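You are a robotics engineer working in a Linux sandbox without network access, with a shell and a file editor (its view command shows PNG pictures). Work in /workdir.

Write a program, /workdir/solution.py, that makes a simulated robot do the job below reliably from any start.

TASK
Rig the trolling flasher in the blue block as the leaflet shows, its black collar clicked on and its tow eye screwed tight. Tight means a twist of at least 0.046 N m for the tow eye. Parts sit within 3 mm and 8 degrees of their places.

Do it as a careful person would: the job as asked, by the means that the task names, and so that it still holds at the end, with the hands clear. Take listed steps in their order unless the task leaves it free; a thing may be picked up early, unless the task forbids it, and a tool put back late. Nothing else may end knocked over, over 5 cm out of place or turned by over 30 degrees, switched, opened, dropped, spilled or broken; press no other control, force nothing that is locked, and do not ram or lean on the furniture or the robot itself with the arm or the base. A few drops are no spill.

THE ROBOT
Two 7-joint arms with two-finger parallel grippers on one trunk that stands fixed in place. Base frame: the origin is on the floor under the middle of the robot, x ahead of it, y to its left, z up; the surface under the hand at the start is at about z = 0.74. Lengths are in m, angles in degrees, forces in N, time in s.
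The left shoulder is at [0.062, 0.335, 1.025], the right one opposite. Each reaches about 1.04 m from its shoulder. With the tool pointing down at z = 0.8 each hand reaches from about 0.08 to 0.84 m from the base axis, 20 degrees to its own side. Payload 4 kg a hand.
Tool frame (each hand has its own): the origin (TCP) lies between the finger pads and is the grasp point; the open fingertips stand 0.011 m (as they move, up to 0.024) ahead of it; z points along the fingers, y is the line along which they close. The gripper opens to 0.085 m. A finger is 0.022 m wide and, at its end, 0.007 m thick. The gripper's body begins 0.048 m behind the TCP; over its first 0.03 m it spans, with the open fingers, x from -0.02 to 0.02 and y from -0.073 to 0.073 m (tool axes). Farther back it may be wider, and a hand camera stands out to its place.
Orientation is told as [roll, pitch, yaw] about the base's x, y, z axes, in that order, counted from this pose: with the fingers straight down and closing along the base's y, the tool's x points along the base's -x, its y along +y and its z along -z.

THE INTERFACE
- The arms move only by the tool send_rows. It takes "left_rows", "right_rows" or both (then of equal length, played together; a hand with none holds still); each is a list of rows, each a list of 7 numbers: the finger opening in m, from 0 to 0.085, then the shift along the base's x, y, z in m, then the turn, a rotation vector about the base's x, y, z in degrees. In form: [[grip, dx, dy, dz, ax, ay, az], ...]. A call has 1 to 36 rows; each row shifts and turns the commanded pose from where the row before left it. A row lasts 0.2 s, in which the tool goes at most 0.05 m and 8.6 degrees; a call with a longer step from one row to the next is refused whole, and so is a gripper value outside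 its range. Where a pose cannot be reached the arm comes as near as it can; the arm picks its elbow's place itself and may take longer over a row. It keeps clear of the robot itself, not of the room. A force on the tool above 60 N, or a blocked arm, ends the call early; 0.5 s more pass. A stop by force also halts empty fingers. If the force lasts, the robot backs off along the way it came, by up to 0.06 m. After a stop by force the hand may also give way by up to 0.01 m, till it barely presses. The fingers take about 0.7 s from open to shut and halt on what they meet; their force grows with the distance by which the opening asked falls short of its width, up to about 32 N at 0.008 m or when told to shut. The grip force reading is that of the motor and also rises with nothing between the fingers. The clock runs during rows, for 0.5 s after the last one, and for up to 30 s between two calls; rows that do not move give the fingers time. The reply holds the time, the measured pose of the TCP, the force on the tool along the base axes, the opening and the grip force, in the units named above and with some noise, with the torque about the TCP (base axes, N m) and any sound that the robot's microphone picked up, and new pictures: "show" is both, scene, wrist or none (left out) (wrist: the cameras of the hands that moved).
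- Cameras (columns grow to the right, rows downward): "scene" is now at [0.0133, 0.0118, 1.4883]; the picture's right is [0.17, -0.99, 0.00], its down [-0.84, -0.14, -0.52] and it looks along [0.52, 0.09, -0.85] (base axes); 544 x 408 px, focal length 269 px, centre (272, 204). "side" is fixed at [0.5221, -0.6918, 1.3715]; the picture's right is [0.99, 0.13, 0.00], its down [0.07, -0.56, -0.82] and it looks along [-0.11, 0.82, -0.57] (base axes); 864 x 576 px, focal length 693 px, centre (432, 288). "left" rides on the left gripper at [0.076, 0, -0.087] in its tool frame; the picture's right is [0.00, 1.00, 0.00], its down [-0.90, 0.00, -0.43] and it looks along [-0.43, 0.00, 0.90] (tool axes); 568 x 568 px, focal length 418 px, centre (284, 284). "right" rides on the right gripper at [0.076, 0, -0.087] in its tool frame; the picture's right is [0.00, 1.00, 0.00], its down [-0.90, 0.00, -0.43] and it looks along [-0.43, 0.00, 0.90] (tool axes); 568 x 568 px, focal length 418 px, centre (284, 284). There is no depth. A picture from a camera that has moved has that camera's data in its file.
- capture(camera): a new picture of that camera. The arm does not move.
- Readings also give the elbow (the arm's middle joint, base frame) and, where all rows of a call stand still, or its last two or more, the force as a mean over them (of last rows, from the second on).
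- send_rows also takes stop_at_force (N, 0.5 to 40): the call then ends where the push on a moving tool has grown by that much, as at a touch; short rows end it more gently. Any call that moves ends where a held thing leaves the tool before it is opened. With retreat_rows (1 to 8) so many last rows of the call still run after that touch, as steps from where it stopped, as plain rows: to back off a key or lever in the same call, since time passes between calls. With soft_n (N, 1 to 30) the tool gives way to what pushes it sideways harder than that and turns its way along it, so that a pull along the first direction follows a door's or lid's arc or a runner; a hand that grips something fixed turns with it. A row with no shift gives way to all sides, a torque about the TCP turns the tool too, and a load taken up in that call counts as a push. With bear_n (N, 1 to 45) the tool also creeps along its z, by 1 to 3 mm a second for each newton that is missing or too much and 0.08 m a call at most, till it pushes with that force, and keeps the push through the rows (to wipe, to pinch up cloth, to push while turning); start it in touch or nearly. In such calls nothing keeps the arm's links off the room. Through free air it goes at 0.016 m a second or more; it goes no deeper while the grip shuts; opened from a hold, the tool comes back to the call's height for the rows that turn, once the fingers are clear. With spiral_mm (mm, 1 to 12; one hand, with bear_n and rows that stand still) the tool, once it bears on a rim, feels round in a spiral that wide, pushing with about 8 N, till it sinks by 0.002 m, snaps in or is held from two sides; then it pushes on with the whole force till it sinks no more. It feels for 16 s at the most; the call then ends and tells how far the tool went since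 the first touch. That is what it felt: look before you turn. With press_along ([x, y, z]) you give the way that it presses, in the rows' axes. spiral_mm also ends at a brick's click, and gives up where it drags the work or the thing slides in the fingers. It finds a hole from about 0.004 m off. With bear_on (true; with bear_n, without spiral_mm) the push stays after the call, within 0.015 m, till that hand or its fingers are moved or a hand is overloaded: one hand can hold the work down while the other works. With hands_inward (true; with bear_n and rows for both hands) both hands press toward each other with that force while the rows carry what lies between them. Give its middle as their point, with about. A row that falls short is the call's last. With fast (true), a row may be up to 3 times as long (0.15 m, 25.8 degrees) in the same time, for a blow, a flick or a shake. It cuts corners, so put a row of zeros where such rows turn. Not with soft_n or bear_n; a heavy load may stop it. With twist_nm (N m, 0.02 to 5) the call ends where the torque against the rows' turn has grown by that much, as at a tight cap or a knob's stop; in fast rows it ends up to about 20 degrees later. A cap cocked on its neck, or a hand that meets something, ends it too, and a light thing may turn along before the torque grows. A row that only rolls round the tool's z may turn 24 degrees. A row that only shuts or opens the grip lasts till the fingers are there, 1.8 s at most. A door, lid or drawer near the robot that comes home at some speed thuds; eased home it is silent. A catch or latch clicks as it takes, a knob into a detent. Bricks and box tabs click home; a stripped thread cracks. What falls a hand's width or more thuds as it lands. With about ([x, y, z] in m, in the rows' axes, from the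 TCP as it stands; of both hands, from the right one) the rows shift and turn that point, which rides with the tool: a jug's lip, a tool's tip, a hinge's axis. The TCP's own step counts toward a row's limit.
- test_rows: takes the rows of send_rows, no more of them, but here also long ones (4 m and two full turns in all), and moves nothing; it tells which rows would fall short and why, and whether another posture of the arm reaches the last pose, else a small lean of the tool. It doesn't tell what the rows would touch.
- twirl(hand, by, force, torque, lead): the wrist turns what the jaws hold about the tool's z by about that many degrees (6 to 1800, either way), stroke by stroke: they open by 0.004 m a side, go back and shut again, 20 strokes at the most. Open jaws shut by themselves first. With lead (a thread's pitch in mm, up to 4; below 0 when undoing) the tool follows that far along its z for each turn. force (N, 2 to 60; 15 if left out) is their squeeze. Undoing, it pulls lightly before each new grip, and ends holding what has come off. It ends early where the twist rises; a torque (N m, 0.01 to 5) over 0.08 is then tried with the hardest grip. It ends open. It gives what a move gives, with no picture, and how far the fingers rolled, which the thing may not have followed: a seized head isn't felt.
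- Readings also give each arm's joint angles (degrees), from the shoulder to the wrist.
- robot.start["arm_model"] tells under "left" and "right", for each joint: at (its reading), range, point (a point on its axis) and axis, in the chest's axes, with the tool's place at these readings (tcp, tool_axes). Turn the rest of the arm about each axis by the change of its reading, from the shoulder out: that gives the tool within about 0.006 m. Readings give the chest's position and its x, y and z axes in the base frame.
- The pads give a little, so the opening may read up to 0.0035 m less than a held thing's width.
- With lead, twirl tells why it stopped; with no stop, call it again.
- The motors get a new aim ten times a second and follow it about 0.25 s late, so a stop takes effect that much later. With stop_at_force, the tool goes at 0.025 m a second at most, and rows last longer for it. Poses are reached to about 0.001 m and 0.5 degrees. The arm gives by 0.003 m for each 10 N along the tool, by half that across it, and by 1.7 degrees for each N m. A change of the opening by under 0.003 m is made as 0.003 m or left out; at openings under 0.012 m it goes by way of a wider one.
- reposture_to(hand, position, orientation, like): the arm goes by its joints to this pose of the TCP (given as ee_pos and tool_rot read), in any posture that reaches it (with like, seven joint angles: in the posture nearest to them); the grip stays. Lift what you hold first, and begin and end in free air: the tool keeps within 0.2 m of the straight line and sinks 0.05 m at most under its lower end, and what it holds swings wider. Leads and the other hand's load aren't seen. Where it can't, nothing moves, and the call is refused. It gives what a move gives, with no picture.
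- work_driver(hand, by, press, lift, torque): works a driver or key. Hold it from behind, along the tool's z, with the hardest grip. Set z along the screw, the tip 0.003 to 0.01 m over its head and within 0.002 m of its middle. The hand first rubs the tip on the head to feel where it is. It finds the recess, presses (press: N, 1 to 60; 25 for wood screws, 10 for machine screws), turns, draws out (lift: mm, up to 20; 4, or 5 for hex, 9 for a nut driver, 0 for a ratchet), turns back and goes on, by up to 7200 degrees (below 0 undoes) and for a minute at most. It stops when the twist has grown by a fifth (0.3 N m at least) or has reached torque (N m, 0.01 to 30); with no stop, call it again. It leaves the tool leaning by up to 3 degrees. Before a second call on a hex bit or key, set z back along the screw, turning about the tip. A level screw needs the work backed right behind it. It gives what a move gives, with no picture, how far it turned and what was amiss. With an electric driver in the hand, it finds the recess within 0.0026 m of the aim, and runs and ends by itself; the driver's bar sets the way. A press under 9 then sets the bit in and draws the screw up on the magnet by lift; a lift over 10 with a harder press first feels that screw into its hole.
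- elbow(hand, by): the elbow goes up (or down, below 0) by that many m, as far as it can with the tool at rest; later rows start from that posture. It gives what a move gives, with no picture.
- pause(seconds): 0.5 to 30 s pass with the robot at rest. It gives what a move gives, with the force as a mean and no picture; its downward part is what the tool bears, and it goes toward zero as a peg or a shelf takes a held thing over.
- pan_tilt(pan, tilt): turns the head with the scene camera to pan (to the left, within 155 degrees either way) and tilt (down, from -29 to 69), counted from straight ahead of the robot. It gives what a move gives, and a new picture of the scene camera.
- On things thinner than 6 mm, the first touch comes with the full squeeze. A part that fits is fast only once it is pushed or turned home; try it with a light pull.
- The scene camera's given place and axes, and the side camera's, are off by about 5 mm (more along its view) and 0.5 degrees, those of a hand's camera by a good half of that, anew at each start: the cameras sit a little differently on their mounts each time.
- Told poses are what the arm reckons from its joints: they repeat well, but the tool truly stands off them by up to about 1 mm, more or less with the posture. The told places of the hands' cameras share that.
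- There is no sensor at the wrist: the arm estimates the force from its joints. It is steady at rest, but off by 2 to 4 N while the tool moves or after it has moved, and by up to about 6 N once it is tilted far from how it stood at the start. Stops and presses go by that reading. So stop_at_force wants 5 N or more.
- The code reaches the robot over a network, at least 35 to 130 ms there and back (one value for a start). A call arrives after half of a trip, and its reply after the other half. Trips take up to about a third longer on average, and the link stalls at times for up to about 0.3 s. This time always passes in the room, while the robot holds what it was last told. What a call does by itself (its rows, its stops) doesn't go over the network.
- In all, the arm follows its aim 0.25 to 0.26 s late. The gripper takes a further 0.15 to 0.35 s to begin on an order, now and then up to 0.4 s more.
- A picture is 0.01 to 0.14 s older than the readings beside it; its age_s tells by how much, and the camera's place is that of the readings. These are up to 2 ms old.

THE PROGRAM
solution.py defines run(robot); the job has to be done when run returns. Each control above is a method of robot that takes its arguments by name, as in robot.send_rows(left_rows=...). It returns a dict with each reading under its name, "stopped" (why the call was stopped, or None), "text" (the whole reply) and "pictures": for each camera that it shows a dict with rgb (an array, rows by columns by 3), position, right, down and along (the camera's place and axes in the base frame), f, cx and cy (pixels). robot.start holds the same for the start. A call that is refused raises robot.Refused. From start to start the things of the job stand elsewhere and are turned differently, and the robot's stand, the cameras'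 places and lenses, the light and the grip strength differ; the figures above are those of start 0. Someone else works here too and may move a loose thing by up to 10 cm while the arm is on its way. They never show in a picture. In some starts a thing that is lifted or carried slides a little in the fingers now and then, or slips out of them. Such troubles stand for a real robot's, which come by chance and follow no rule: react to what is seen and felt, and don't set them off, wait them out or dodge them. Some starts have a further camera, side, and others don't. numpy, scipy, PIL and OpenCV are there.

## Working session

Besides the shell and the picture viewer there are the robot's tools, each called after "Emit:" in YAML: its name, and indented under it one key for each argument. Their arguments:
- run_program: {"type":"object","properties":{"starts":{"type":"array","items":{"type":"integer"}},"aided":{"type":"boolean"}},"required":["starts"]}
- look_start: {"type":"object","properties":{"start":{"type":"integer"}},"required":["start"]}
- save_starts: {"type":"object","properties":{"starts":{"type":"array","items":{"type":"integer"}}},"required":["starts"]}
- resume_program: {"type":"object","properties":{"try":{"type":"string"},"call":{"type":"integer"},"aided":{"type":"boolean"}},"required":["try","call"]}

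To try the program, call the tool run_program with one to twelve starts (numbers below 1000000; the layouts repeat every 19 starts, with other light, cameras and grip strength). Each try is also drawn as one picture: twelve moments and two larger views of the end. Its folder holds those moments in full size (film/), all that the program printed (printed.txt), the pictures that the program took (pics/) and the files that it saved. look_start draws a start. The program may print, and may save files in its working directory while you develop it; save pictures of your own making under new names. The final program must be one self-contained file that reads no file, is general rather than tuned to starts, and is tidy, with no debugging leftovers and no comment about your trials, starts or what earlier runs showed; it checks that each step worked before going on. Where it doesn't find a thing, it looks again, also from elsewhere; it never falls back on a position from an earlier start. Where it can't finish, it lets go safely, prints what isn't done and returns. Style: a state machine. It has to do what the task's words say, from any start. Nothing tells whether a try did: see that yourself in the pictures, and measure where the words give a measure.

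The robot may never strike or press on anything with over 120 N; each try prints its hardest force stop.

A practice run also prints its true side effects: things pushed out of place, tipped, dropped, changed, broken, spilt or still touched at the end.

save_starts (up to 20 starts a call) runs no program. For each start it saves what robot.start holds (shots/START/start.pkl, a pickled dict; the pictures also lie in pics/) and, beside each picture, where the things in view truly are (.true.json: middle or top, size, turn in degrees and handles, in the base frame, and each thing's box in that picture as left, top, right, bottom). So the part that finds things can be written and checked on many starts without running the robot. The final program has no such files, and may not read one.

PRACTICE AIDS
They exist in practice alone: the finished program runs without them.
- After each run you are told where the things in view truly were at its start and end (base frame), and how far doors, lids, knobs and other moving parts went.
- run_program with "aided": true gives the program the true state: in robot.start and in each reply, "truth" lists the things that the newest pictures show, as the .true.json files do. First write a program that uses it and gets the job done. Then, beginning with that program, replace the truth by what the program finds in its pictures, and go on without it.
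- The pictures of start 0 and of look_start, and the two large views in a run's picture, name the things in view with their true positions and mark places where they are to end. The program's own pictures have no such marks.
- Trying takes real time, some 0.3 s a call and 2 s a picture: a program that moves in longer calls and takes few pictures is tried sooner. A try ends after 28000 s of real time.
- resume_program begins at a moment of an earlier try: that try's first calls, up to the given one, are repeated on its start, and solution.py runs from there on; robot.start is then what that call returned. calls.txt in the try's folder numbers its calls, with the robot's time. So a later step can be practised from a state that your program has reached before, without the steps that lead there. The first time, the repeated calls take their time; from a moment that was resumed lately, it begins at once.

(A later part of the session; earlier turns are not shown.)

```bash
cd /workdir; cat mk.sh; cat dev/drive.py; cat dev/dbg.py
```

```text
#!/bin/bash
# usage: mk.sh [UNTIL] [RESUME file]
cd /workdir
(cat src/*.py dev/dbg.py; echo "UNTIL=${1:-99};RESUME='${2:+/workdir/$2}'"; cat ${DRIVE:-dev/drive.py}) > solution.py
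python3 -c "exec(open('/workdir/solution.py').read())"

import builtins
def print(*a,**k):
    builtins.print(*a,**k)
    if 'file' not in k: say('!!',*a)
def run(robot):
    robot=Counted(robot)
    if RESUME:
        robot.n=int(RESUME[-7:-3]);job,state=load_state(RESUME,robot);job.get_bearings=state
    else: job=Rigger(robot)
    try: job.run()
    except SystemExit: pass
    except Exception:
        import traceback;print(traceback.format_exc()[-900:])


# ---- development helpers
import pickle, os, io
np.set_printoptions(precision=4,suppress=True,linewidth=160)
def say(*a):
    print(*a,file=open('log.txt','a'))
def keep(view,name):
    cv2.imwrite(name+'.png',view.rgb[...,::-1])
    pickle.dump(dict(f=view.f,cx=view.centre[0]+.5,cy=view.centre[1]+.5,cam=(view.camera.p,view.camera.R),tool=None if view.tool is None else (view.tool.p,view.tool.R),opening=view.opening),open(name+'.pkl','wb'))
def loadv(name):
    name=name[:-4] if name[-4:] in('.png','.pkl') else name
    d=pickle.load(open(name+'.pkl','rb'));d['rgb']=cv2.imread(name+'.png')[...,::-1].copy()
    return View(d,Pose(*d['cam']),d['tool'] and Pose(*d['tool']),d['opening'])
_n=[0]
def note(tag,thing,prior,share,views):
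    _n[0]+=1
    if thing is None:
        say('#%03d'%_n[0],tag,'NOTHING')
        for i,v in enumerate(views): keep(v,'v%03d%s_%s_nothing'%(_n[0],'abcdefghijklmnopqrstuvwxyz'[i],tag))
        return
    k=thing.kind;h=UP*k.hold
    d='' if prior is None else 'd %s rot %s'%(np.round((thing.pose(h)-prior(h))/MM,1),np.round(np.degrees(rotvec(thing.pose.R@prior.R.T)),1))
    say('#%03d'%_n[0],tag,k.name,np.round(thing.pose(h),4),'lean %.1f yaw %.1f'%(lean(thing.pose.axis),thing.pose.yaw),d,'share %.3f'%share,truth_of(tag,thing))
    for i,v in enumerate(views):
        name='v%03d%s_%s_%s'%(_n[0],'abcdefghijklmnopqrstuvwxyz'[i],tag.replace(' ',''),k.name.replace(' ',''))
        keep(v,name);pickle.dump((k.name,thing.pose.p,thing.pose.R,None if prior is None else (prior.p,prior.R)),open(name+'.fit','wb'))
_T={}
_NAMES={'green rig bead':'green bead','red rig bead':'red bead','rotor leaf':'leaf','flasher shaft':'shaft','star collar':'collar'}
def truth_of(tag,thing):
    try:
        pose=_T['arm'].pose@thing.pose if tag in('held','slid') else thing.pose
        name='shaft' if thing.kind.name=='rod' else thing.kind.name
        m=pose(KINDS[name].shape.middle)
        c=[t for t in _T.get('truth') or [] if _NAMES.get(t['name'],t['name'])==name and 'centre' in t]
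        if not c or tag=='survey': return ''
        t=min(c,key=lambda t:norm(m-t['centre']))
        return 'TRUE err %s tilt %s yaw %s'%(np.round((m-t['centre'])/MM,1),t.get('tilt'),t.get('yaw'))
    except Exception as e: return repr(e)
def log(a,tag='',tgt=None):
    r=a.reply;n=a.name;_T['arm']=a
    say('   ',tag,n[0],'t',r['t'],np.round(a.pose.p,4),np.round(hand_angles(a.pose.R)).astype(int),'F',r[n+'_force'],'o',r[n+'_opening'],'' if tgt is None else np.round((a.pose.p-tgt.p)*1000,1),(r.get('stopped') or '')[:40],extra(r))
def extra(r):
    return ' | '.join(l for l in r.get('text','').splitlines() if not l.startswith(('t:','left_','right_','chest','head pan','stopped','hardest')) and 'joints allow' not in l)[:200]
class Counted:
    def __init__(s,robot,n=0): s._r=robot;s.n=n;s.start=robot.start;s.Refused=robot.Refused
    def __getattr__(s,k):
        f=getattr(s._r,k)
        def g(**kw):
            try: r=f(**kw)
            except s.Refused as e:
                say('    [REFUSED %s]'%k,str(e)[:300],{a:np.round(b,2).tolist() if isinstance(b,list) else b for a,b in kw.items() if 'rows' not in a});raise
            s.n+=1
            if r.get('pictures') and r.get('truth'):
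                _T['truth']=r['truth'];pickle.dump((s.n,r.get('t'),r['truth']),open('truth.log','ab'))
            if k in('send_rows','reposture_to','elbow','twirl'):
                pickle.dump((s.n,k,kw,{a:b for a,b in r.items() if a not in('pictures','truth')}),open('moves.log','ab'))
                if r['stopped'] and 'as much as was asked' not in r['stopped']: say('    [STOP %d]'%s.n,r['stopped'][:200],r['left_elbow'],r['right_elbow'])
                if 'heard' in r['text']: say('    [%d t=%s]'%(s.n,r['t']),[l for l in r['text'].splitlines() if 'heard' in l])
            return r
        return g
_SHAPES=lambda:{**{k:v for k,v in globals().items() if isinstance(v,Shape)},**{'stand%d'%i:v for i,v in enumerate(STANDS.values())}}
class _P(pickle.Pickler):
    def persistent_id(s,o):
        if isinstance(o,Counted): return ('robot',)
        if isinstance(o,Kind) and o.name in KINDS: return ('kind',o.name)
        if isinstance(o,Shape):
            for k,v in _SHAPES().items():
                if v is o: return ('s',k)
        if isinstance(o,type) and globals().get(o.__name__) is o: return ('g',o.__name__)
def checkpoint(job,state):
    if state is None: return
    job._state=state.__name__;job._n=_n[0]
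    for a in job.arms: a.reply={k:v for k,v in a.reply.items() if k not in('pictures','truth','arm_model')}
    _P(open('ck_%04d.st'%job.robot.n,'wb')).dump(job)
    say('== ck',job.robot.n,state.__name__,len(job.rig),job.part and job.part.kind.name,'t',max(a.reply['t'] for a in job.arms))
    if len(job.rig)>=UNTIL: raise SystemExit
def load_state(path,robot):
    class U(pickle.Unpickler):
        def persistent_load(s,i): return robot if i[0]=='robot' else KINDS[i[1]] if i[0]=='kind' else _SHAPES()[i[1]] if i[0]=='s' else globals()[i[1]]
    job=U(open(path,'rb')).load();_n[0]=job._n
    return job,getattr(job,job._state)
UNTIL=99
```

```bash
cd /workdir; ls -la; cat src/a_geom.py src/b_arm.py
```

```text
total 172
drwxr-xr-x  8 agent agent   4096 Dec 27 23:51 .
drwxr-xr-x 22 root  root    4096 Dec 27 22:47 ..
drwxr-xr-x  2 agent agent   4096 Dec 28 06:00 dev
-rwxr-xr-x  1 agent agent    234 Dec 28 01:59 mk.sh
drwxr-xr-x  2 agent agent   4096 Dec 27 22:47 pics
drwxr-xr-x 71 agent agent   4096 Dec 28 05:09 runs
drwxr-xr-x 21 agent agent   4096 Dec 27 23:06 shots
-rw-r--r--  1 agent agent 128318 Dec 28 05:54 solution.py
drwxr-xr-x  2 agent agent   4096 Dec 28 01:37 src
drwxr-xr-x  3 agent agent   4096 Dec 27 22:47 start0
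"""Rigs the trolling flasher in the blue block, in the order of its leaflet."""
import collections
import contextlib
import copy
import itertools

import cv2
import numpy as np
from scipy.spatial import cKDTree
from scipy.spatial.transform import Rotation

MM = 0.001
UP = np.array([0.0, 0.0, 1.0])
FINGERS_DOWN = np.diag([-1.0, 1.0, -1.0])
TABLE_Z, BOARD_Z = 0.74, 0.758
QUARTER = np.array([[0.0, 1.0], [-1.0, 0.0]])


class Trouble(Exception):
    """A step did not work out."""


# ---------------------------------------------------------------- geometry

def unit(v):
    v = np.asarray(v, float)
    return v / np.maximum(np.linalg.norm(v, axis=-1, keepdims=True), 1e-12)


def norm(v):
    return np.linalg.norm(v, axis=-1)


def turn(rotvec):
    """Rotation matrix of a rotation vector in radians."""
    x, y, z = rotvec
    angle = np.sqrt(x * x + y * y + z * z) + 1e-15
    k = np.array([[0, -z, y], [z, 0, -x], [-y, x, 0]]) / angle
    return np.eye(3) + np.sin(angle) * k + (1 - np.cos(angle)) * k @ k


def rotvec(R):
    return Rotation.from_matrix(R).as_rotvec()


def spin(degrees):
    return turn(UP * np.radians(degrees))


def heading(degrees):
    return spin(degrees)[:, 0]


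def pitch(degrees):
    return turn([0, np.radians(degrees), 0])


def tipped(az, degrees):
    """The turn that leans the vertical toward az."""
    return turn(heading(az + 90) * np.radians(degrees))


def azimuth(v):
    return np.degrees(np.arctan2(v[1], v[0]))


def wrap(degrees, period=360.0):
    return (degrees + period / 2) % period - period / 2


def lean(axis):
    """Angle between an axis and the vertical, in degrees."""
    return np.degrees(np.arccos(np.clip(axis[2], -1, 1)))


def angle_between(A, B):
    """How far two sets of axes are turned from each other, in degrees."""
    return np.degrees(np.arccos(np.clip((np.sum(A * B) - 1) / 2, -1, 1)))


def swing(a, b):
    """Shortest rotation that takes direction a to direction b."""
    a, b = unit(a), unit(b)
    normal = np.cross(a, b)
    if norm(normal) < 1e-9:
        normal = np.cross(a, [0.6, 0.8, 0.0] if abs(a[2]) > 0.5 else UP) * 1e-9
    return turn(unit(normal) * np.arctan2(norm(normal), a @ b))


def hand(az, tilt):
    """Tool axes with the camera side toward az; tilt swings the fingers that way, camera on top."""
    return spin(az) @ pitch(-tilt) @ np.diag([1.0, -1.0, -1.0])


def hand_angles(R):
    az = azimuth(R[:, 1]) + 90
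    return wrap(az), np.degrees(np.arctan2(R[:, 2] @ heading(az), -R[2, 2]))


def at_height(p, z):
    return np.array([p[0], p[1], z])


class Pose:
    """Place and axes of a frame."""

    def __init__(self, p=(0, 0, 0), R=None):
        self.p = np.array(p, float)
        self.R = np.eye(3) if R is None else np.array(R, float)

    def __call__(self, points):
        return np.asarray(points) @ self.R.T + self.p

    def __matmul__(self, other):
        return Pose(self(other.p), self.R @ other.R)

    def local(self, points):
        return (np.asarray(points) - self.p) @ self.R

    def inverse(self):
        return Pose(-self.p @ self.R, self.R.T)

    def shifted(self, by):
        return Pose(self.p + by, self.R)

    def nudged(self, x):
        return Pose(self.p + x[:3], turn(x[3:]) @ self.R)

    @property
    def axis(self):
        return self.R[:, 2]

    @property
    def yaw(self):
        return azimuth(self.R[:, 0])


# ---------------------------------------------------------------- pictures

def sample(img, uv):
    shape = uv.shape[:-1]
    flat = uv.reshape(shape[0], -1, 2).astype(np.float32)
    got = cv2.remap(img, flat[..., 0], flat[..., 1], cv2.INTER_LINEAR, borderMode=cv2.BORDER_REPLICATE)
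    return got.reshape(*shape, -1)


def segment(a, b, count):
    """Points along a straight edge, and its direction at each."""
    a, b = np.array(a, float), np.array(b, float)
    return a + (np.arange(count)[:, None] + 0.5) / count * (b - a), np.tile(unit(b - a), (count, 1))


def stack(pieces):
    return tuple(np.concatenate(column) for column in zip(*pieces))


def refine(residuals, x, sigma, rounds=2, prior=None):
    """Gauss-Newton steps on residuals(x), with a prior of spread sigma."""
    x, sigma = np.array(x, float), np.asarray(sigma, float)
    prior = np.zeros(len(x)) if prior is None else prior
    for _ in range(rounds):
        r = residuals(x)
        J = np.array([(residuals(x + step) - r) * 100 for step in np.diag(sigma) / 100]).T
        x -= sigma * np.linalg.solve(J.T @ J + np.eye(len(x)), J.T @ r + (x - prior) / sigma)
    return x


class View:
    """A picture with the pose of its camera (axes: right, down, along)."""

    def __init__(self, picture, camera, tool=None, opening=0.085):
        self.rgb = np.asarray(picture["rgb"])[..., :3]
        self.camera, self.tool, self.opening, self.bench = camera, tool, opening, None
        self.f = picture["f"]
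        self.centre = np.array([picture["cx"], picture["cy"]]) - 0.5
        self.size = np.array(self.rgb.shape[1::-1])
        self.img = cv2.GaussianBlur((self.rgb.astype(np.float32) / 255) ** 0.6, (0, 0), 0.7)
        self.covered = finger_mask(self) if tool else np.zeros(self.rgb.shape[:2], np.uint8)

    def in_hand(self, held=Pose()):
        """The same picture, with its camera given in the frame of the tool or of what it holds."""
        view = copy.copy(self)
        view.camera, view.tool = (self.tool @ held).inverse() @ self.camera, held.inverse()
        return view

    def project(self, points):
        q = self.camera.local(points)
        return q[..., :2] / np.maximum(q[..., 2:], 1e-3) * self.f + self.centre

    def contains(self, uv, margin=3):
        return np.all((uv >= margin) & (uv < self.size - margin), axis=-1)

    def rays(self, uv):
        xy = (np.asarray(uv, float) - self.centre) / self.f
        return np.concatenate([xy, np.ones_like(xy[..., :1])], -1) @ self.camera.R.T

    def hit(self, uv, z):
        """Where pixels lie in the level plane at height z."""
        d = self.rays(uv)
        return self.camera.p + d * (z - self.camera.p[2]) / d[..., 2:]

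    def outline(self, points, tangents):
        """Pixels of edge points, and the edges' normals there."""
        uv = self.project(points)
        return uv, unit(self.project(points + 1e-4 * tangents) - uv) @ QUARTER

    def contrast(self, uv, normals, reach, sign=None):
        """Edge strength along the normals, in steps of half a pixel."""
        steps = np.arange(-reach - 1, reach + 1.01, 0.5)
        line = uv[:, None] + steps[None, :, None] * normals[:, None]
        side = 1.5 * (normals @ QUARTER)[:, None]
        profile = (sample(self.img, line - side) + sample(self.img, line) + sample(self.img, line + side)) / 3
        slope = profile[:, 2:] - profile[:, :-2]
        strength = norm(slope)
        if sign is not None:
            signed = np.maximum(0, slope.sum(2) * sign[:, None] / np.sqrt(3))
            strength = np.where(sign[:, None] == 0, strength, signed)
        return steps[1:-1], strength

    def nearest_edges(self, uv, normals, reach, sign=None):
        """Offset and strength of the best edge near each pixel."""
        steps, g = self.contrast(uv, normals, reach, sign)
        peak = (g[:, 1:-1] >= g[:, :-2]) & (g[:, 1:-1] > g[:, 2:])
        merit = peak * np.sqrt(g[:, 1:-1]) * np.exp(-0.5 * (steps[1:-1] / reach) ** 2)
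        k, i = merit.argmax(1) + 1, np.arange(len(uv))
        a, b, c = g[i, k - 1], g[i, k], g[i, k + 1]
        offset = steps[k] + 0.5 * np.clip(0.5 * (a - c) / np.minimum(a - 2 * b + c, -1e-6), -0.5, 0.5)
        return offset, b * (merit.max(1) > 0)


# ---------------------------------------------------------------- the hand

CAMERA_MOUNT = Pose([0.0762, 0, -0.0867], np.array([[0, 1, 0], [-0.9023, 0, -0.4311], [-0.4311, 0, 0.9023]]).T)
PAD_HALF, PAD_LENGTH, OPEN = 11 * MM, 37.5 * MM, 0.085


def fingertip(opening):
    """How far the fingertips stand ahead of the TCP."""
    return np.sqrt(57.15 ** 2 - (opening / MM / 2 - 5.3) ** 2) * MM - 32.9 * MM


def pad_edges():
    """Edges of the open pads in the tool frame, with the way to their brighter side."""
    face, tip = 42.6, 10.4
    lines = [((11, face + 1.35, -25), (11, face + 1.35, 5), 14, (0, 1, 0)),
             ((11, face + 6.45, -25), (11, face + 6.45, -8), 8, (0, -1, 0)),
             ((11, face + 2, -27.1), (11, face + 5.5, -27.1), 6, (0, 0, 1)),
             ((-11, face, -25), (-11, face, 5), 14, (0, -1, 0)),
             ((-6, face, tip), (5, face, tip), 8, (0, -1, 0)),
             ((10, face + 1.5, 8.1), (10, face + 5, 8.1), 5, (0, 0, 0))]
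    pieces = []
    for mirror in ([1, 1, 1], [1, -1, 1]):
        for a, b, count, bright in lines:
            points, tangents = segment(a, b, count)
            pieces.append((points * mirror * MM, tangents * mirror, np.tile(bright, (count, 1)) * mirror))
    return stack(pieces)


def find_mount(picture):
    """The camera's pose on the hand, from where it sees the open pads; and the share of edges that fit."""
    points, tangents, bright = pad_edges()
    sigma = np.repeat([2.5 * MM, 0.004], 3)
    view = View(picture, CAMERA_MOUNT)

    def pixels(x):
        view.camera = CAMERA_MOUNT.nudged(x)
        return view.project(points)

    target, normals = view.outline(points, tangents)
    sign = np.sign(np.round(((view.project(points + 1e-4 * bright) - target) * normals).sum(1), 6))
    gray = cv2.GaussianBlur(view.img.mean(2), (0, 0), 1.5)
    slope = np.dstack([cv2.Sobel(gray, -1, 1, 0), cv2.Sobel(gray, -1, 0, 1)]) / 8
    shifts = np.mgrid[-42:43:1.5, -42:43:1.5].reshape(2, -1).T
    for side in np.split(np.arange(len(points)), 2):
        g = (sample(slope, target[side, None] + shifts) * normals[side, None]).sum(2) * sign[side, None]
        target[side] += shifts[np.clip(g, -0.02, 0.02).mean(0).argmax()]
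    x = refine(lambda x: (pixels(x) - target).ravel() / 10, np.zeros(6), sigma)
    for reach in (6, 4, 3, 2, 2):
        uv = pixels(x)
        offset, strength = view.nearest_edges(uv, normals, reach, sign)
        target = uv + normals * offset[:, None]
        for _ in range(3):
            miss = ((pixels(x) - target) * normals).sum(1)
            weight = np.clip(strength / 0.02, 0, 1) / np.sqrt(1 + (4 * miss / reach) ** 2) / 0.4
            x = refine(lambda x: ((pixels(x) - target) * normals).sum(1) * weight, x, sigma, 1)
    return CAMERA_MOUNT.nudged(x), np.mean((abs(miss) < 0.7) & (strength > 0.01))


class Chain:
    """Kinematics of one arm, to tell in advance what it can reach and where its elbow will go."""

    def __init__(self, start, name):
        model = start["arm_model"][name]
        chest = Pose(start["chest position"], np.array(start["chest axes"]).T)
        self.zero, self.limits = np.array(model["at"]), np.array(model["range"])
        self.points, self.axes = chest(model["point"]), unit(np.array(model["axis"]) @ chest.R.T)
        self.tool = chest @ Pose(model["tcp"], Rotation.from_matrix(np.array(model["tool_axes"]).T).as_matrix())
        self.shoulder = self.points[1]

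    def forward(self, q):
        """The tool's pose, and a point and the axis of each joint."""
        R, t = np.eye(3), np.zeros(3)
        points, axes = np.zeros((7, 3)), np.zeros((7, 3))
        for i, angle in enumerate(np.radians(q - self.zero)):
            points[i], axes[i] = R @ self.points[i] + t, R @ self.axes[i]
            R = R @ turn(self.axes[i] * angle)
            t = points[i] - R @ self.points[i]
        return Pose(t, R) @ self.tool, points, axes

    def wrist(self, pose):
        """The wrist's place for a tool pose, from the shoulder."""
        return pose.p - 0.31 * pose.axis - self.shoulder

    def solve(self, q, pose, rounds, free=1.0):
        """The joint angles nearest to q that give a pose, or None."""
        for _ in range(rounds):
            tool, points, axes = self.forward(q)
            error = np.r_[pose.p - tool.p, 0.3 * rotvec(pose.R @ tool.R.T)]
            if norm(error) < 4e-4:
                return q
            J = np.vstack([np.cross(axes, tool.p - points).T, 0.3 * axes.T]) * free
            dq = np.degrees(J.T @ np.linalg.solve(J @ J.T + 2e-5 * np.eye(6), error))
            q = q + dq * min(1, 30 / abs(dq).max())
        return None

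    def within(self, q):
        """Whether the joints are off their stops, with the wrist bent the usual way and the upper arm not leaning back."""
        return np.all((q > self.limits[:, 0] + 4) & (q < self.limits[:, 1] - 3)) and q[5] > 8 and q[1] > -20

    def postures(self, pose):
        """Joint angles for a pose, those with the elbow highest first."""
        wrist = self.wrist(pose)
        for swivel in (0, 20, -20, 45, -45) if 0.265 < norm(wrist) < 0.728 else ():
            seed = np.array([azimuth(wrist) * self.axes[0, 2] + 0.7 * swivel, 35, swivel, 100, 0, 50, 0])
            q = self.solve(seed, pose, 25, np.arange(7) != 2)
            if q is not None and wrap(q[5]) < 0:
                q = self.solve(q * [1, 1, 1, 1, 1, -1, 1] + [0, 0, 0, 0, 180, 0, 180], pose, 6)
            if q is not None and self.within(wrap(q)):
                yield wrap(q)

    def follow(self, q, poses):
        """The joint angles along a path of small steps; None if it meets a stop or whips the arm round."""
        track = []
        for pose in poses:
            last, q = q, self.solve(q, pose, 6)
            if q is None or not self.within(q) or (track and abs(q - last).max() > 13):
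                return None
            track.append(q)
        return track

    def hops(self, a, b):
        """Stops on the straight way by the joints from a to b, between which the tool neither swings wide nor sags."""
        places = np.array([self.forward(q)[0].p for q in np.linspace(a, b, 9)])
        swings = norm(places - np.linspace(places[0], places[-1], 9)).max()
        if swings < 0.12 and places[[0, -1], 2].min() - places[:, 2].min() < 0.03 and abs(b - a).max() < 165:
            return [b]
        return self.hops(a, (a + b) / 2) + self.hops((a + b) / 2, b)

    def lifted(self, q, height):
        """A posture like q with the tool at a height at least, drawn toward the shoulder if that is out of reach."""
        pose = self.forward(q)[0]
        pose = pose.shifted(UP * max(0.0, height - pose.p[2]))
        while norm(self.wrist(pose)) > 0.71:
            pose = pose.shifted(-0.01 * unit(self.wrist(pose) * [1, 1, 0]))
        return self.solve(q, pose, 25)


class Arm:
    """One arm with its gripper and camera. Rows are steps of the commanded pose, which is kept as aim."""

    def __init__(self, robot, name):
        self.robot, self.name = robot, name
        self.chain = Chain(robot.start, name)
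        self.mount = CAMERA_MOUNT
        self.load, self.held, self.lost, self.width = None, None, None, 0.0
        self.read(robot.start)
        self.aim, self.grip = self.pose, min(OPEN, self.opening)
        self.heard = ""

    def read(self, reply):
        self.reply = reply
        angles = Rotation.from_euler("xyz", reply[self.name + "_tool_rot"], degrees=True)
        self.pose = Pose(reply[self.name + "_ee_pos"], angles.as_matrix() @ FINGERS_DOWN)
        self.opening = reply[self.name + "_opening"]
        self.force = np.array(reply[self.name + "_force"])
        self.joints = np.array(reply[self.name + "_joint angles"])

    def rows(self, poses, step=0.045, turn_step=8.0):
        rows, last = [], self.aim
        for pose in poses:
            change = np.r_[pose.p - last.p, np.degrees(rotvec(pose.R @ last.R.T))]
            count = int(np.ceil(max(norm(change[:3]) / step, norm(change[3:]) / turn_step, 1e-9)))
            rows += [[self.grip, *map(float, change / count)]] * count
            last = pose
        return rows

    def move(self, *poses, step=0.045, turn_step=8.0, rest=0, show=None, **options):
        """Moves through poses and tells whether it got to the last."""
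        rows = self.rows(poses, step, turn_step) + [[self.grip, 0, 0, 0, 0, 0, 0]] * rest
        for first in range(0, len(rows), 36):
            batch = rows[first:first + 36]
            if show and first + 36 >= len(rows):
                options["show"] = show
            self.read(self.robot.send_rows(**{self.name + "_rows": batch}, **options))
            self.heard += self.reply["text"]
            for row in batch:
                self.aim = self.aim.nudged(np.r_[row[1:4], np.radians(row[4:])])
            astray = norm(self.pose.p - self.aim.p) > 6 * MM or norm(rotvec(self.pose.R @ self.aim.R.T)) > 0.04
            if self.reply["stopped"] or astray or "bear_n" in options:
                self.aim = self.pose
                self.check_load()
                return False
            self.check_load()
        return True

    def press(self, force, way, *poses, rest=4, turn_step=0.7):
        """Pushes along a way, also while it moves slowly through poses."""
        self.move(*poses, step=0.004, turn_step=turn_step, rest=rest, bear_n=force, press_along=list(map(float, way)))

    def take_stock(self):
        """Reads anew where the arm is, after a call that was broken off."""
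        self.read(self.robot.pause(seconds=0.5))
        self.aim = self.pose

    def check_load(self):
        if self.load and self.opening < max(self.width / 2, self.width - 5 * MM):
            name, self.load, self.lost = self.load.kind.name, None, self.pose @ self.held
            raise Trouble("the %s slipped from the fingers" % name)

    def settle(self, pose, point=(0, 0, 0), rise=9 * MM):
        """Comes down to a pose again and again, aiming off till a point of the tool stands where it should."""
        offset = np.zeros(3)
        for _ in range(4):
            aim = pose.shifted(offset)
            self.move(aim.shifted([2 * MM, 2 * MM, rise]), *[aim.shifted(UP * rise * k / 6) for k in (3, 2, 1, 0)], rest=1)
            miss = pose(point) - self.pose(point)
            if norm(miss[:2]) < 0.35 * MM:
                break
            offset += 0.8 * np.clip(miss, -2 * MM, 2 * MM)

    def slide(self, by, step=0.045, **options):
        return self.move(self.aim.shifted(by), step=step, **options)

    def set_grip(self, opening, rest=2):
        self.grip = float(np.clip(opening, 0, OPEN))
        self.move(rest=rest)

    def reposture(self, pose, joints):
        angles = Rotation.from_matrix(pose.R @ FINGERS_DOWN).as_euler("xyz", degrees=True)
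        try:
            self.read(self.robot.reposture_to(hand=self.name, position=pose.p.tolist(), orientation=angles.tolist(),
                                              like=joints.tolist()))
        except self.robot.Refused:
            return False
        self.aim = pose if norm(pose.p - self.pose.p) < 4 * MM else self.pose
        self.check_load()
        return True

    def look(self, *poses, **options):
        """A picture of the hand's camera, taken at rest after the given move."""
        self.move(*poses, rest=2, show="wrist", **options)
        pictures = self.reply["pictures"]
        picture = pictures.get(self.name) or self.robot.capture(camera=self.name)["pictures"][self.name]
        return View(picture, self.pose @ self.mount, self.pose, self.opening)
```

```bash
cd /workdir; cat src/d_world.py src/e_motion.py src/f_grasp.py
```

```text
# ---------------------------------------------------------------- the kit and the bench

WALLS = np.array([0.42, 0.57])  # how far behind and left of the board's middle the arms may go
THREAD_TILT = 52


class Kind:
    """A sort of part. It is gripped where it is width wide, at height hold; the pads reach dip below that.

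    On the shaft it sinks over the part below and takes up rise. Let go with a lean under rock, it falls on its foot;
    knocked over, it leans by lying. Its stand holds it at height perch over the board. A fit of sure finds it.
    """

    def __init__(self, name, shape, colour, width=0, hold=0, dip=0, rise=None, sink=0, spins=range(0, 360, 15),
                 tilt=THREAD_TILT, rock=24, lying=90, perch=0, sure=0.45):
        self.name, self.shape, self.colour, self.spins, self.tilt = name, shape, colour, spins, tilt
        self.width, self.hold, self.dip, self.sink, self.perch = np.array([width, hold, dip, sink, perch]) * MM
        self.rise = shape.height - self.sink if rise is None else rise * MM
        self.rock, self.lying, self.sure = rock, lying, sure
        self.unlike = colour if colour in ("red", "green", "orange", "blue") else "foreign"
        self.reversible = shape in (BEAD, KEEL, COLLAR, TUBE)


# In the order in which they are looked for: the plainest first.
KINDS = {kind.name: kind for kind in [
    Kind("leaflet", LEAFLET, "paper", sure=0.3),
    Kind("block", BLOCK, "blue"),
    Kind("leaf hood", HOOD, "orange", 15.6, 14.5, 4.6, sink=5.4, rock=42),
    Kind("leaf carrier", CARRIER, "orange", 15, 28, 6, rock=40),
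    Kind("red bead", BEAD, "red", 13, 5, 4.3),
    Kind("green bead", BEAD, "green", 13, 5, 4.3, sure=0.57),
    Kind("disc star", STAR, "grey", 61, 0.6, 6, rise=1.2, spins=(0, 90, 180, 270), perch=21),
    Kind("shaft", SHAFT, "grey", 4, 46, 11, tilt=58, rock=0, perch=8.3),
    Kind("star bush", BUSH, "white", 26, 4.5, 3.7, rise=8.2, rock=40, lying=121),
    Kind("collar", COLLAR, "black", 26, 4.2, 3.2, rise=8.4, rock=42),
    Kind("keel weight", KEEL, "grey", 18, 8, 7),
    Kind("core tube", TUBE, "white", 11, 12, 9, rock=6),
    Kind("leaf", LEAF, "grey", 1.2, 70, 8, rise=0, spins=(0,), tilt=-8, perch=6, sure=0.32),
    Kind("tow eye", EYE, "brass", 12.8, 7, 4, tilt=0),
    Kind("nose cone", CONE, "grey", 20, 3.6, 2.9, rock=34, lying=116)]}


class Body:
    def __init__(self, shape, pose):
        self.shape, self.pose = shape, pose

    @property
    def middle(self):
        return self.pose(self.shape.middle)

    @property
    def cloud(self):
        return self.pose(self.shape.cloud)


class Thing(Body):
    def __init__(self, kind, pose, fallen=False):
        super().__init__(kind.shape, pose)
        self.kind, self.fallen, self.slot, self.measured = kind, fallen, None, False

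    @property
    def perched(self):
        return self.kind.perch > 0 and not self.fallen

    @property
    def stands(self):
        return self.shape is SHAFT or lean(self.pose.axis) < 42

    @property
    def way_off(self):
        """The direction in which the fingers come to it and lift it."""
        return self.pose.axis if lean(self.pose.axis) < 42 else UP

    @property
    def flat(self):
        """Whether it is a leaf or the star, and has fallen."""
        return self.fallen and self.shape in (LEAF, STAR)

    def ends(self):
        """Its pose, and the one with the other end up if that is all the same."""
        return [self.pose, reversed_pose(self.shape, self.pose)][:1 + self.kind.reversible]


def reversed_pose(shape, pose):
    return pose @ Pose(UP * shape.height, np.diag([1.0, -1.0, -1.0]))


def box_gaps(boxes, points):
    """Least distance from points to boxes; below zero inside."""
    if not len(points):
        return 1.0
    q = np.maximum(boxes[:, None, 0] - points, points - boxes[:, None, 1])
    return (norm(np.maximum(q, 0)) + np.minimum(q.max(2), 0)).min()


def box_corners(boxes):
    choice = np.array([[i & 1, i & 2, i & 4] for i in range(8)]) > 0
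    return np.where(choice, boxes[:, None, 1], boxes[:, None, 0]).reshape(-1, 3)


class Bench:
    """The board on the table with the fixtures, the loose parts and the rig."""

    def __init__(self, board):
        self.board, self.half = board, BOARD.corners.max(0)[:2]
        self.fixtures, self.loose, self.rig = [], [], []
        self.rim = board(Sheet(np.array([[-1, -1], [1, -1], [1, 1], [-1, 1]]) * self.half / MM).edges(None)[0])

    def inset(self, points):
        """How far inside the board's edge points lie."""
        return (self.half - abs(self.board.local(points)[..., :2])).min(-1)

    def floor(self, points):
        return np.where(self.inset(points) > 0, BOARD_Z, TABLE_Z)

    def outward(self, point):
        """The way out over the board's nearest edge, in degrees."""
        local = self.board.local(point)[:2]
        return self.board.yaw + azimuth(local * (self.half - abs(local) <= self.inset(point)))

    def rim_near(self, thing):
        """The board's edge, where it rises above a thing's foot."""
        return self.rim if self.floor(thing.middle) < BOARD_Z else self.rim[:0]

    def forget(self, thing):
        self.loose = [each for each in self.loose if each is not thing]

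    def bodies(self, *but):
        return [body for body in self.fixtures + self.loose + self.rig if body not in but]

    def cloud(self, *but):
        return np.concatenate([body.cloud for body in self.bodies(*but)])

    def room(self, tool, boxes, cloud):
        """The gap between a hand and the nearest point of a cloud, up to 50 mm."""
        corners = tool(box_corners(boxes))
        near = np.all((cloud > corners.min(0) - 0.05) & (cloud < corners.max(0) + 0.05), axis=1)
        return min(0.05, box_gaps(boxes, tool.local(cloud[near])))

    def headroom(self, tool, boxes):
        """The gap between a hand and the board or table."""
        corners = tool(box_corners(boxes))
        return min((corners[:, 2] - self.floor(corners)).min(), self.room(tool, boxes, self.rim))


def pinch_point(width, dip, tilt, x=None):
    """The point between the pads that the lowest corner of a tilted hand passes by dip; x may set it to one side."""
    sine, cosine = np.sin(np.radians(tilt)), np.cos(np.radians(tilt))
    if x is None:
        x = -max(0.0, PAD_HALF - dip / (abs(sine) + cosine)) * np.clip(tilt / 25, -1, 1)
    back = (dip - PAD_HALF * abs(sine) - x * sine) / cosine
    return np.array([x, 0, fingertip(width) - back])


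def upright_tilt(axis):
    """The tilt of the hand that stands up an axis given in the tool frame."""
    return np.degrees(np.arctan2(axis[0], -axis[2]))


def pinching(point, R, pinch):
    """The tool pose with axes R that has its pinch point at point."""
    return Pose(point - R @ pinch, R)


def swung(pose, point, degrees):
    """A pose turned about the vertical through a point."""
    return Pose(point, spin(degrees)) @ Pose(-point) @ pose


def blend(a, b, share):
    return Pose(a.p + share * (b.p - a.p), turn(share * rotvec(b.R @ a.R.T)) @ a.R)


def spread(poses, step=0.015):
    """Poses at small steps along a path."""
    dense = []
    for a, b in zip(poses, poses[1:]):
        count = int(max(norm(b.p - a.p), 0.15 * norm(rotvec(b.R @ a.R.T))) / step) + 1
        dense += [blend(a, b, k / count) for k in range(count)]
    return dense + [poses[-1]]


def slide_path(middle, start, end, step=0.015):
    """The moves of a flat part from one turn about its middle and shift to another, at small steps."""
    count = int(max(norm(end[1] - start[1]), 0.15 * np.radians(abs(end[0] - start[0]))) / step) + 2
    return [swung(Pose(), middle, angle).shifted(shift)
            for angle, shift in zip(np.linspace(start[0], end[0], count), np.linspace(start[1], end[1], count))]


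def levelled(R):
    """A flat part's axes once it has settled: the one nearest to the vertical is made plumb."""
    k = abs(R[2]).argmax()
    return swing(R[:, k], UP * np.sign(R[2, k])) @ R


# ---------------------------------------------------------------- moving about

PARKED = np.array([0.0, 0, 0, 52, 0, 95, 0])


def joint_line(a, b, step):
    return np.linspace(a, b, int(abs(b - a).max() / step) + 2)[1:]


class Mover:
    """Takes the hands from place to place, clear of the things on the bench and of the walls round it.

    Long ways are made by the joints, short ones by rows.
    """

    def __init__(self, robot):
        self.robot = robot
        self.arms = [Arm(robot, "right"), Arm(robot, "left")]
        self.bench = None

    def hull(self, arm):
        """Boxes round a hand and what it holds."""
        boxes = hand_boxes(arm.opening if arm.load else max(arm.grip, arm.opening))
        if not arm.load:
            return boxes
        points = arm.held(arm.load.shape.cloud)
        cells = np.floor(points / 0.025) @ [1, 100, 10000]
        lumps = [points[cells == cell] for cell in np.unique(cells)]
        return np.concatenate([boxes, [[lump.min(0) - MM, lump.max(0) + MM] for lump in lumps]])

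    def roomy(self, arm, track):
        """Whether the forearm and hand keep off the walls, the robot and what stands tall, along a joint path."""
        if track is None:
            return False
        cloud = self.bench.cloud(arm.load)
        tall = cloud[cloud[:, 2] > 0.92][::3]
        posts = np.array([[0, 0], *[each.chain.shoulder[:2] for each in self.arms]])
        here = arm.chain.forward(arm.joints)[1][3:, :2].max(0)
        walls = np.maximum(self.bench.board.p[:2] + WALLS, here + 0.02)
        for q in track[::-2]:
            tool, points, _ = arm.chain.forward(q)
            forearm, fist = np.linspace(points[3], points[5], 6), np.linspace(points[5], tool.p, 5)
            limb = np.concatenate([forearm, fist])
            if np.any(limb[:, :2] > walls) or points[3, 2] < arm.chain.shoulder[2] + 0.07:
                return False
            if norm(limb[:, :2]).min() < 0.16 or norm(fist[:, None, :2] - posts).min() < 0.15:
                return False
            if len(tall) and norm(forearm[:, None] - tall).min() < 0.075:
                return False
        return True

    def postures(self, arm, poses):
        """Postures at the first of some poses, from which the arm can go through the others."""
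        path = spread(poses)
        return (q for q in arm.chain.postures(poses[0]) if self.roomy(arm, arm.chain.follow(q, path)))

    def reaches(self, arm, *poses):
        return next(self.postures(arm, poses), None) is not None

    def clear(self, arm, poses, margin):
        boxes, cloud = self.hull(arm), self.bench.cloud(arm.load)
        return all(min(self.bench.room(pose, boxes, cloud), self.bench.headroom(pose, boxes)) > margin for pose in poses)

    def free_above(self, arm, pose):
        """The lowest pose over a given one that has free air all round, as far as the arm reaches."""
        for _ in range(30):
            higher = pose.shifted(UP * 0.01)
            if self.clear(arm, [pose], 0.028) or norm(arm.chain.wrist(higher)) > 0.715:
                break
            pose = higher
        return pose

    def passable(self, arm, stops):
        """Whether the arm can go by its joints from stop to stop."""
        if any(q is None for q in stops):
            return False
        track = np.concatenate([joint_line(a, b, 2.5) for a, b in zip(stops, stops[1:])])
        if not self.roomy(arm, track) or not all(arm.chain.within(q) for q in stops[1:]):
            return False
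        tools = [arm.chain.forward(q)[0] for q in track]
        ends = np.array([arm.chain.forward(stops[0])[0].p, tools[-1].p])
        return all(self.clear(arm, [tool], min(0.025, norm(ends - tool.p).min() / 4)) for tool in tools[::-1])

    def joint_route(self, arm, goal):
        """The stops of the lowest way by the joints that touches nothing, or None."""
        start = arm.joints
        routes = [[start, goal]]
        for height in (0.9, 0.98, 1.05, 1.11, 1.17):
            a, b = arm.chain.lifted(start, height), arm.chain.lifted(goal, height)
            routes += [[start, a, goal], [start, b, goal], [start, a, b, goal]]
        routes += [[start, a, PARKED, b, goal], [start, PARKED, goal]]
        for lift, bend in itertools.product((15, 30, 45), (0, 20, -15)):
            c, d = (q - [0, min(lift, q[1] + 15), 0, -bend, 0, 0, 0] for q in (start, goal))
            routes += [[start, c, b, goal], [start, a, d, goal], [start, c, d, goal], [start, c, PARKED, d, goal]]
        return next((stops for stops in routes if self.passable(arm, stops)), None)

    def ride(self, arm, stops, goal):
        """Goes along a route in hops that keep the tool near a straight line."""
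        hops = [q for a, b in zip(stops, stops[1:]) if abs(b - a).max() > 1 for q in arm.chain.hops(a, b)]
        poses = [arm.chain.forward(q)[0] for q in hops[:-1]] + [goal]
        for pose, q in zip(poses, hops):
            if not arm.reposture(pose, q):
                half = (arm.joints + q) / 2
                if not (arm.reposture(arm.chain.forward(half)[0], half) and arm.reposture(pose, q)):
                    return False
        return True

    def glance(self, arm, *steps):
        """A picture from the first of some nearby places that the hand can get to, else from where it is."""
        for step in steps:
            path = spread([arm.aim, arm.aim.shifted(step)])
            if norm(arm.chain.wrist(path[-1])) < 0.722 and self.roomy(arm, arm.chain.follow(arm.joints, path)):
                if self.clear(arm, path[-1:], 0.004):
                    return arm.look(path[-1], step=0.015)
        return arm.look()

    def look_down(self, arm, eye, target):
        """A picture taken from eye, or from a little farther out, toward a target; None if the arm can't get there."""
        arm.grip = OPEN
        for ahead, az in itertools.product((0, 0.04, 0.08), (0, 40, -40)):
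            place = eye + [ahead, 0, 0]
            along = unit(target - place)
            right = unit(np.cross(along, heading(az)))
            if self.go(arm, Pose(place, np.c_[right, np.cross(along, right), along]) @ arm.mount.inverse()):
                return arm.look()
        return None

    def sweep(self, turn_number):
        """Pictures from above along the whole board, each half by the hand on its side; each turn from other places."""
        board, views = self.bench.board, []
        for k, y in enumerate(np.linspace(0.41, -0.41, 7 + turn_number % 3)):
            eye = board([(0.08, -0.05)[(k + turn_number) % 2], y, 0.4])
            views.append(self.look_down(self.arms[int(y > 0.01)], eye, board([-0.03 * (turn_number % 2), 0.8 * y, 0])))
        return [view for view in views if view]

    def leave(self, arm):
        """Rises into free air."""
        risen = self.free_above(arm, arm.aim)
        if risen is not arm.aim:
            arm.move(risen, step=0.02)

    def go(self, arm, goal, then=()):
        """Brings a hand to a goal, in a posture from which it can go on through the poses of then; tells if it did."""
        for other in self.arms:
            if other is not arm:
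                self.park(other)
        if norm(goal.p - arm.aim.p) < 0.2 and norm(rotvec(goal.R @ arm.aim.R.T)) < 0.6:
            if self.clear(arm, spread([arm.aim, goal])[1:], 0.005):
                if self.roomy(arm, arm.chain.follow(arm.joints, spread([arm.aim, goal, *then]))) and arm.move(goal):
                    return True
        self.leave(arm)
        entry = self.free_above(arm, goal)
        if not self.clear(arm, spread([entry, goal]), 0.002):
            return False
        for q in self.postures(arm, [entry, goal, *then]):
            stops = self.joint_route(arm, q)
            if stops and self.ride(arm, stops, entry) and (entry is goal or arm.move(goal, step=0.02)):
                return True
        return False

    def travel(self, arm, goal, then=()):
        if not self.go(arm, goal, then):
            raise Trouble("the %s arm finds no way" % arm.name)

    def park(self, arm):
        """Folds an arm up out of the way."""
        if abs(arm.joints - PARKED)[[1, 3, 5]].max() < 8 and norm(arm.pose.p - arm.chain.forward(PARKED)[0].p) < 0.03:
            return
        self.leave(arm)
        stops = self.joint_route(arm, PARKED)
        if not (stops and self.ride(arm, stops, arm.chain.forward(PARKED)[0])):
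            raise Trouble("the %s arm cannot make way" % arm.name)


# ---------------------------------------------------------------- ways to take a part

TILTS = np.arange(-38, 63, 4.0)  # at which the hand can work close over the board


def spread_for(width):
    """The opening with which the fingers go round a part."""
    return min(OPEN, width + 0.012)


def landing(kind, held, width):
    """How best to let a held part go over a level floor: its cost, the tool's pose and whether the part will stand."""
    leans = np.array([lean(hand(0, tilt) @ held.axis) for tilt in TILTS])
    stands = leans.min() < kind.rock
    misses = leans if stands else abs(leans - kind.lying)
    corners, options = box_corners(hand_boxes(spread_for(width))), []
    for tilt, miss in zip(TILTS, misses):
        if miss < (kind.rock if stands else misses.min() + 10):
            pose = kind.shape.resting(hand(0, tilt) @ held.R, np.zeros(3), 0.0) @ held.inverse()
            drop = max(0.0, -pose(corners)[:, 2].min())
            options.append((drop / MM + 4 * (miss / kind.rock) ** 2, pose.shifted(UP * (drop + 0.3 * MM)), stands))
    return min(options, key=lambda option: option[0])


class Grasp:
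    """A way to take a thing: the hand's axes and a spot in the thing's frame, and the point between the pads for it.

    With a final one the thing can go straight to its place; else it is set down first.
    """

    def __init__(self, pose, axes, spot, pinch, width, cost=0.0, final=True):
        self.pose, self.spot, self.width, self.cost, self.final = pose, spot, width, cost, final
        self.tool, self.pinch = pinching(spot, axes, pinch), pinch


def grasps_of(part, floor):
    if part.shape is SHAFT:
        return shaft_grasps(part)
    if part.flat:
        return itertools.chain(standing_grasps(part) if part.stands else (), rim_grasps(part))
    return standing_grasps(part) if part.stands else lying_grasps(part, floor)


def shaft_grasps(part):
    """Ways to take the lying shaft: near its tab and deep in the fingers, as far as what is under it allows."""
    kind = part.kind
    axes = hand(azimuth(-part.pose.R[2]), kind.tilt)
    tilt = hand_angles(part.pose.R @ axes)[1]
    for hold, dip in itertools.product(kind.hold + np.array([0, -10, 15, 35, 60, 90]) * MM, np.array([11, 7, 5, 3.8, 2.8]) * MM):
        cost = (kind.dip - dip) / MM + abs(hold - kind.hold) / 0.008
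        yield Grasp(part.pose, axes, UP * hold, pinch_point(kind.width, dip, tilt), kind.width, cost)


def standing_grasps(part):
    """Ways to take a part that stands."""
    kind, spot = part.kind, UP * part.kind.hold
    for angle in kind.spins:
        yield Grasp(part.pose, hand(angle, kind.tilt), spot, pinch_point(kind.width, kind.dip, kind.tilt), kind.width)
        for tilt, x in ((0, 0), (0, 7), (0, -7), (0, 8.5), (0, -8.5), (25, -6)) if not kind.perch else ():
            pinch = pinch_point(kind.width, kind.dip, tilt, x * MM)
            yield Grasp(part.pose, hand(angle, tilt), spot, pinch, kind.width, 14 + abs(x) / 7, False)


def rim_grasps(part):
    """Ways to take a fallen leaf or star by its rim, some way out from its middle, where there is air under it."""
    if part.shape is LEAF:
        upper = np.array([0, np.sign(part.pose.R[2, 1]), 0])
        face = np.c_[UP, np.cross(upper, UP), upper]
        for out, (az, tilt) in itertools.product(range(0, 22, 2), ((0, -20), (0, -13), (0, -28), (180, 42))):
            width = 2 * leaf_half_width(out) * MM
            pinch = np.array([np.sign(tilt) * PAD_HALF, 0, fingertip(width) - 4 * MM])
            yield Grasp(part.pose, face @ hand(az, tilt), LEAF.middle + UP * out * MM, pinch, width, 10 + out / 4, False)
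    else:
        for angle, out, back, tilt in itertools.product(part.kind.spins, range(0, 22, 2), (0, 180), (35, 52)):
            width = 2 * star_half_width(out + 5) * MM
            spot = heading(angle) * out * MM + UP * part.kind.hold
            yield Grasp(part.pose, hand(angle + back, tilt), spot, pinch_point(width, 5 * MM, tilt), width, 10 + out / 2, False)


def lying_grasps(part, floor):
    """Ways to take a part that has fallen over: across its axis, by its ends or, if nothing else fits, askew."""
    kind = part.kind
    for pose in part.ends():
        toward = azimuth(pose.axis)
        ways = [(az, UP * kind.hold, kind.width) for az in toward + np.arange(0, 360, 180 if lean(pose.axis) < 160 else 30)]
        if kind.reversible:
            ways.append((toward + 90, kind.shape.middle, kind.shape.height))
        for az, spot, width in ways:
            dip = min(pose(spot)[2] - floor - 0.7 * MM, 10 * MM)
            for tilt in (58, 52, 40, 28, 16, 8, 0, -8, -16, -24, -31, -38):
                for x in (-7, -3.5, 0, 3.5, 7) + (-8.5, 8.5) * (tilt == 0):
                    pinch = pinch_point(width, dip, tilt, x * MM)
                    cover = fingertip(width) - pinch[2]
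                    if cover < 2.5 * MM:
                        continue
                    grasp = Grasp(pose, pose.R.T @ hand(az, tilt), spot, pinch, width, max(0, 4 * MM - cover) / MM + abs(x) / 14)
                    held = grasp.tool.inverse()
                    on_shaft = upright_tilt(held.axis)
                    threads = kind.shape in (BEAD, KEEL, TUBE, CONE) and (50 < on_shaft < 67 or -39 < on_shaft < -30)
                    if threads and abs(held.axis[1]) < 0.1:
                        grasp.cost += 2 * (on_shaft < 0)
                    else:
                        cost, _, stands = landing(kind, held, width)
                        grasp.cost, grasp.final = grasp.cost + cost + (6 if stands else 20), False
                    yield grasp
    for az, (tilt, x) in itertools.product(range(0, 360, 15), ((0, -8.5), (0, 0), (0, 8.5), (30, -6), (52, -7))):
        across = (part.cloud - part.middle) @ heading(az + 90)
        spot = part.middle + heading(az + 90) * (across.max() + across.min()) / 2
        pinch = pinch_point(np.ptp(across), spot[2] - floor - 0.7 * MM, tilt, x * MM)
        yield Grasp(part.pose, part.pose.R.T @ hand(az, tilt), part.pose.local(spot), pinch, np.ptp(across), 45, False)
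```

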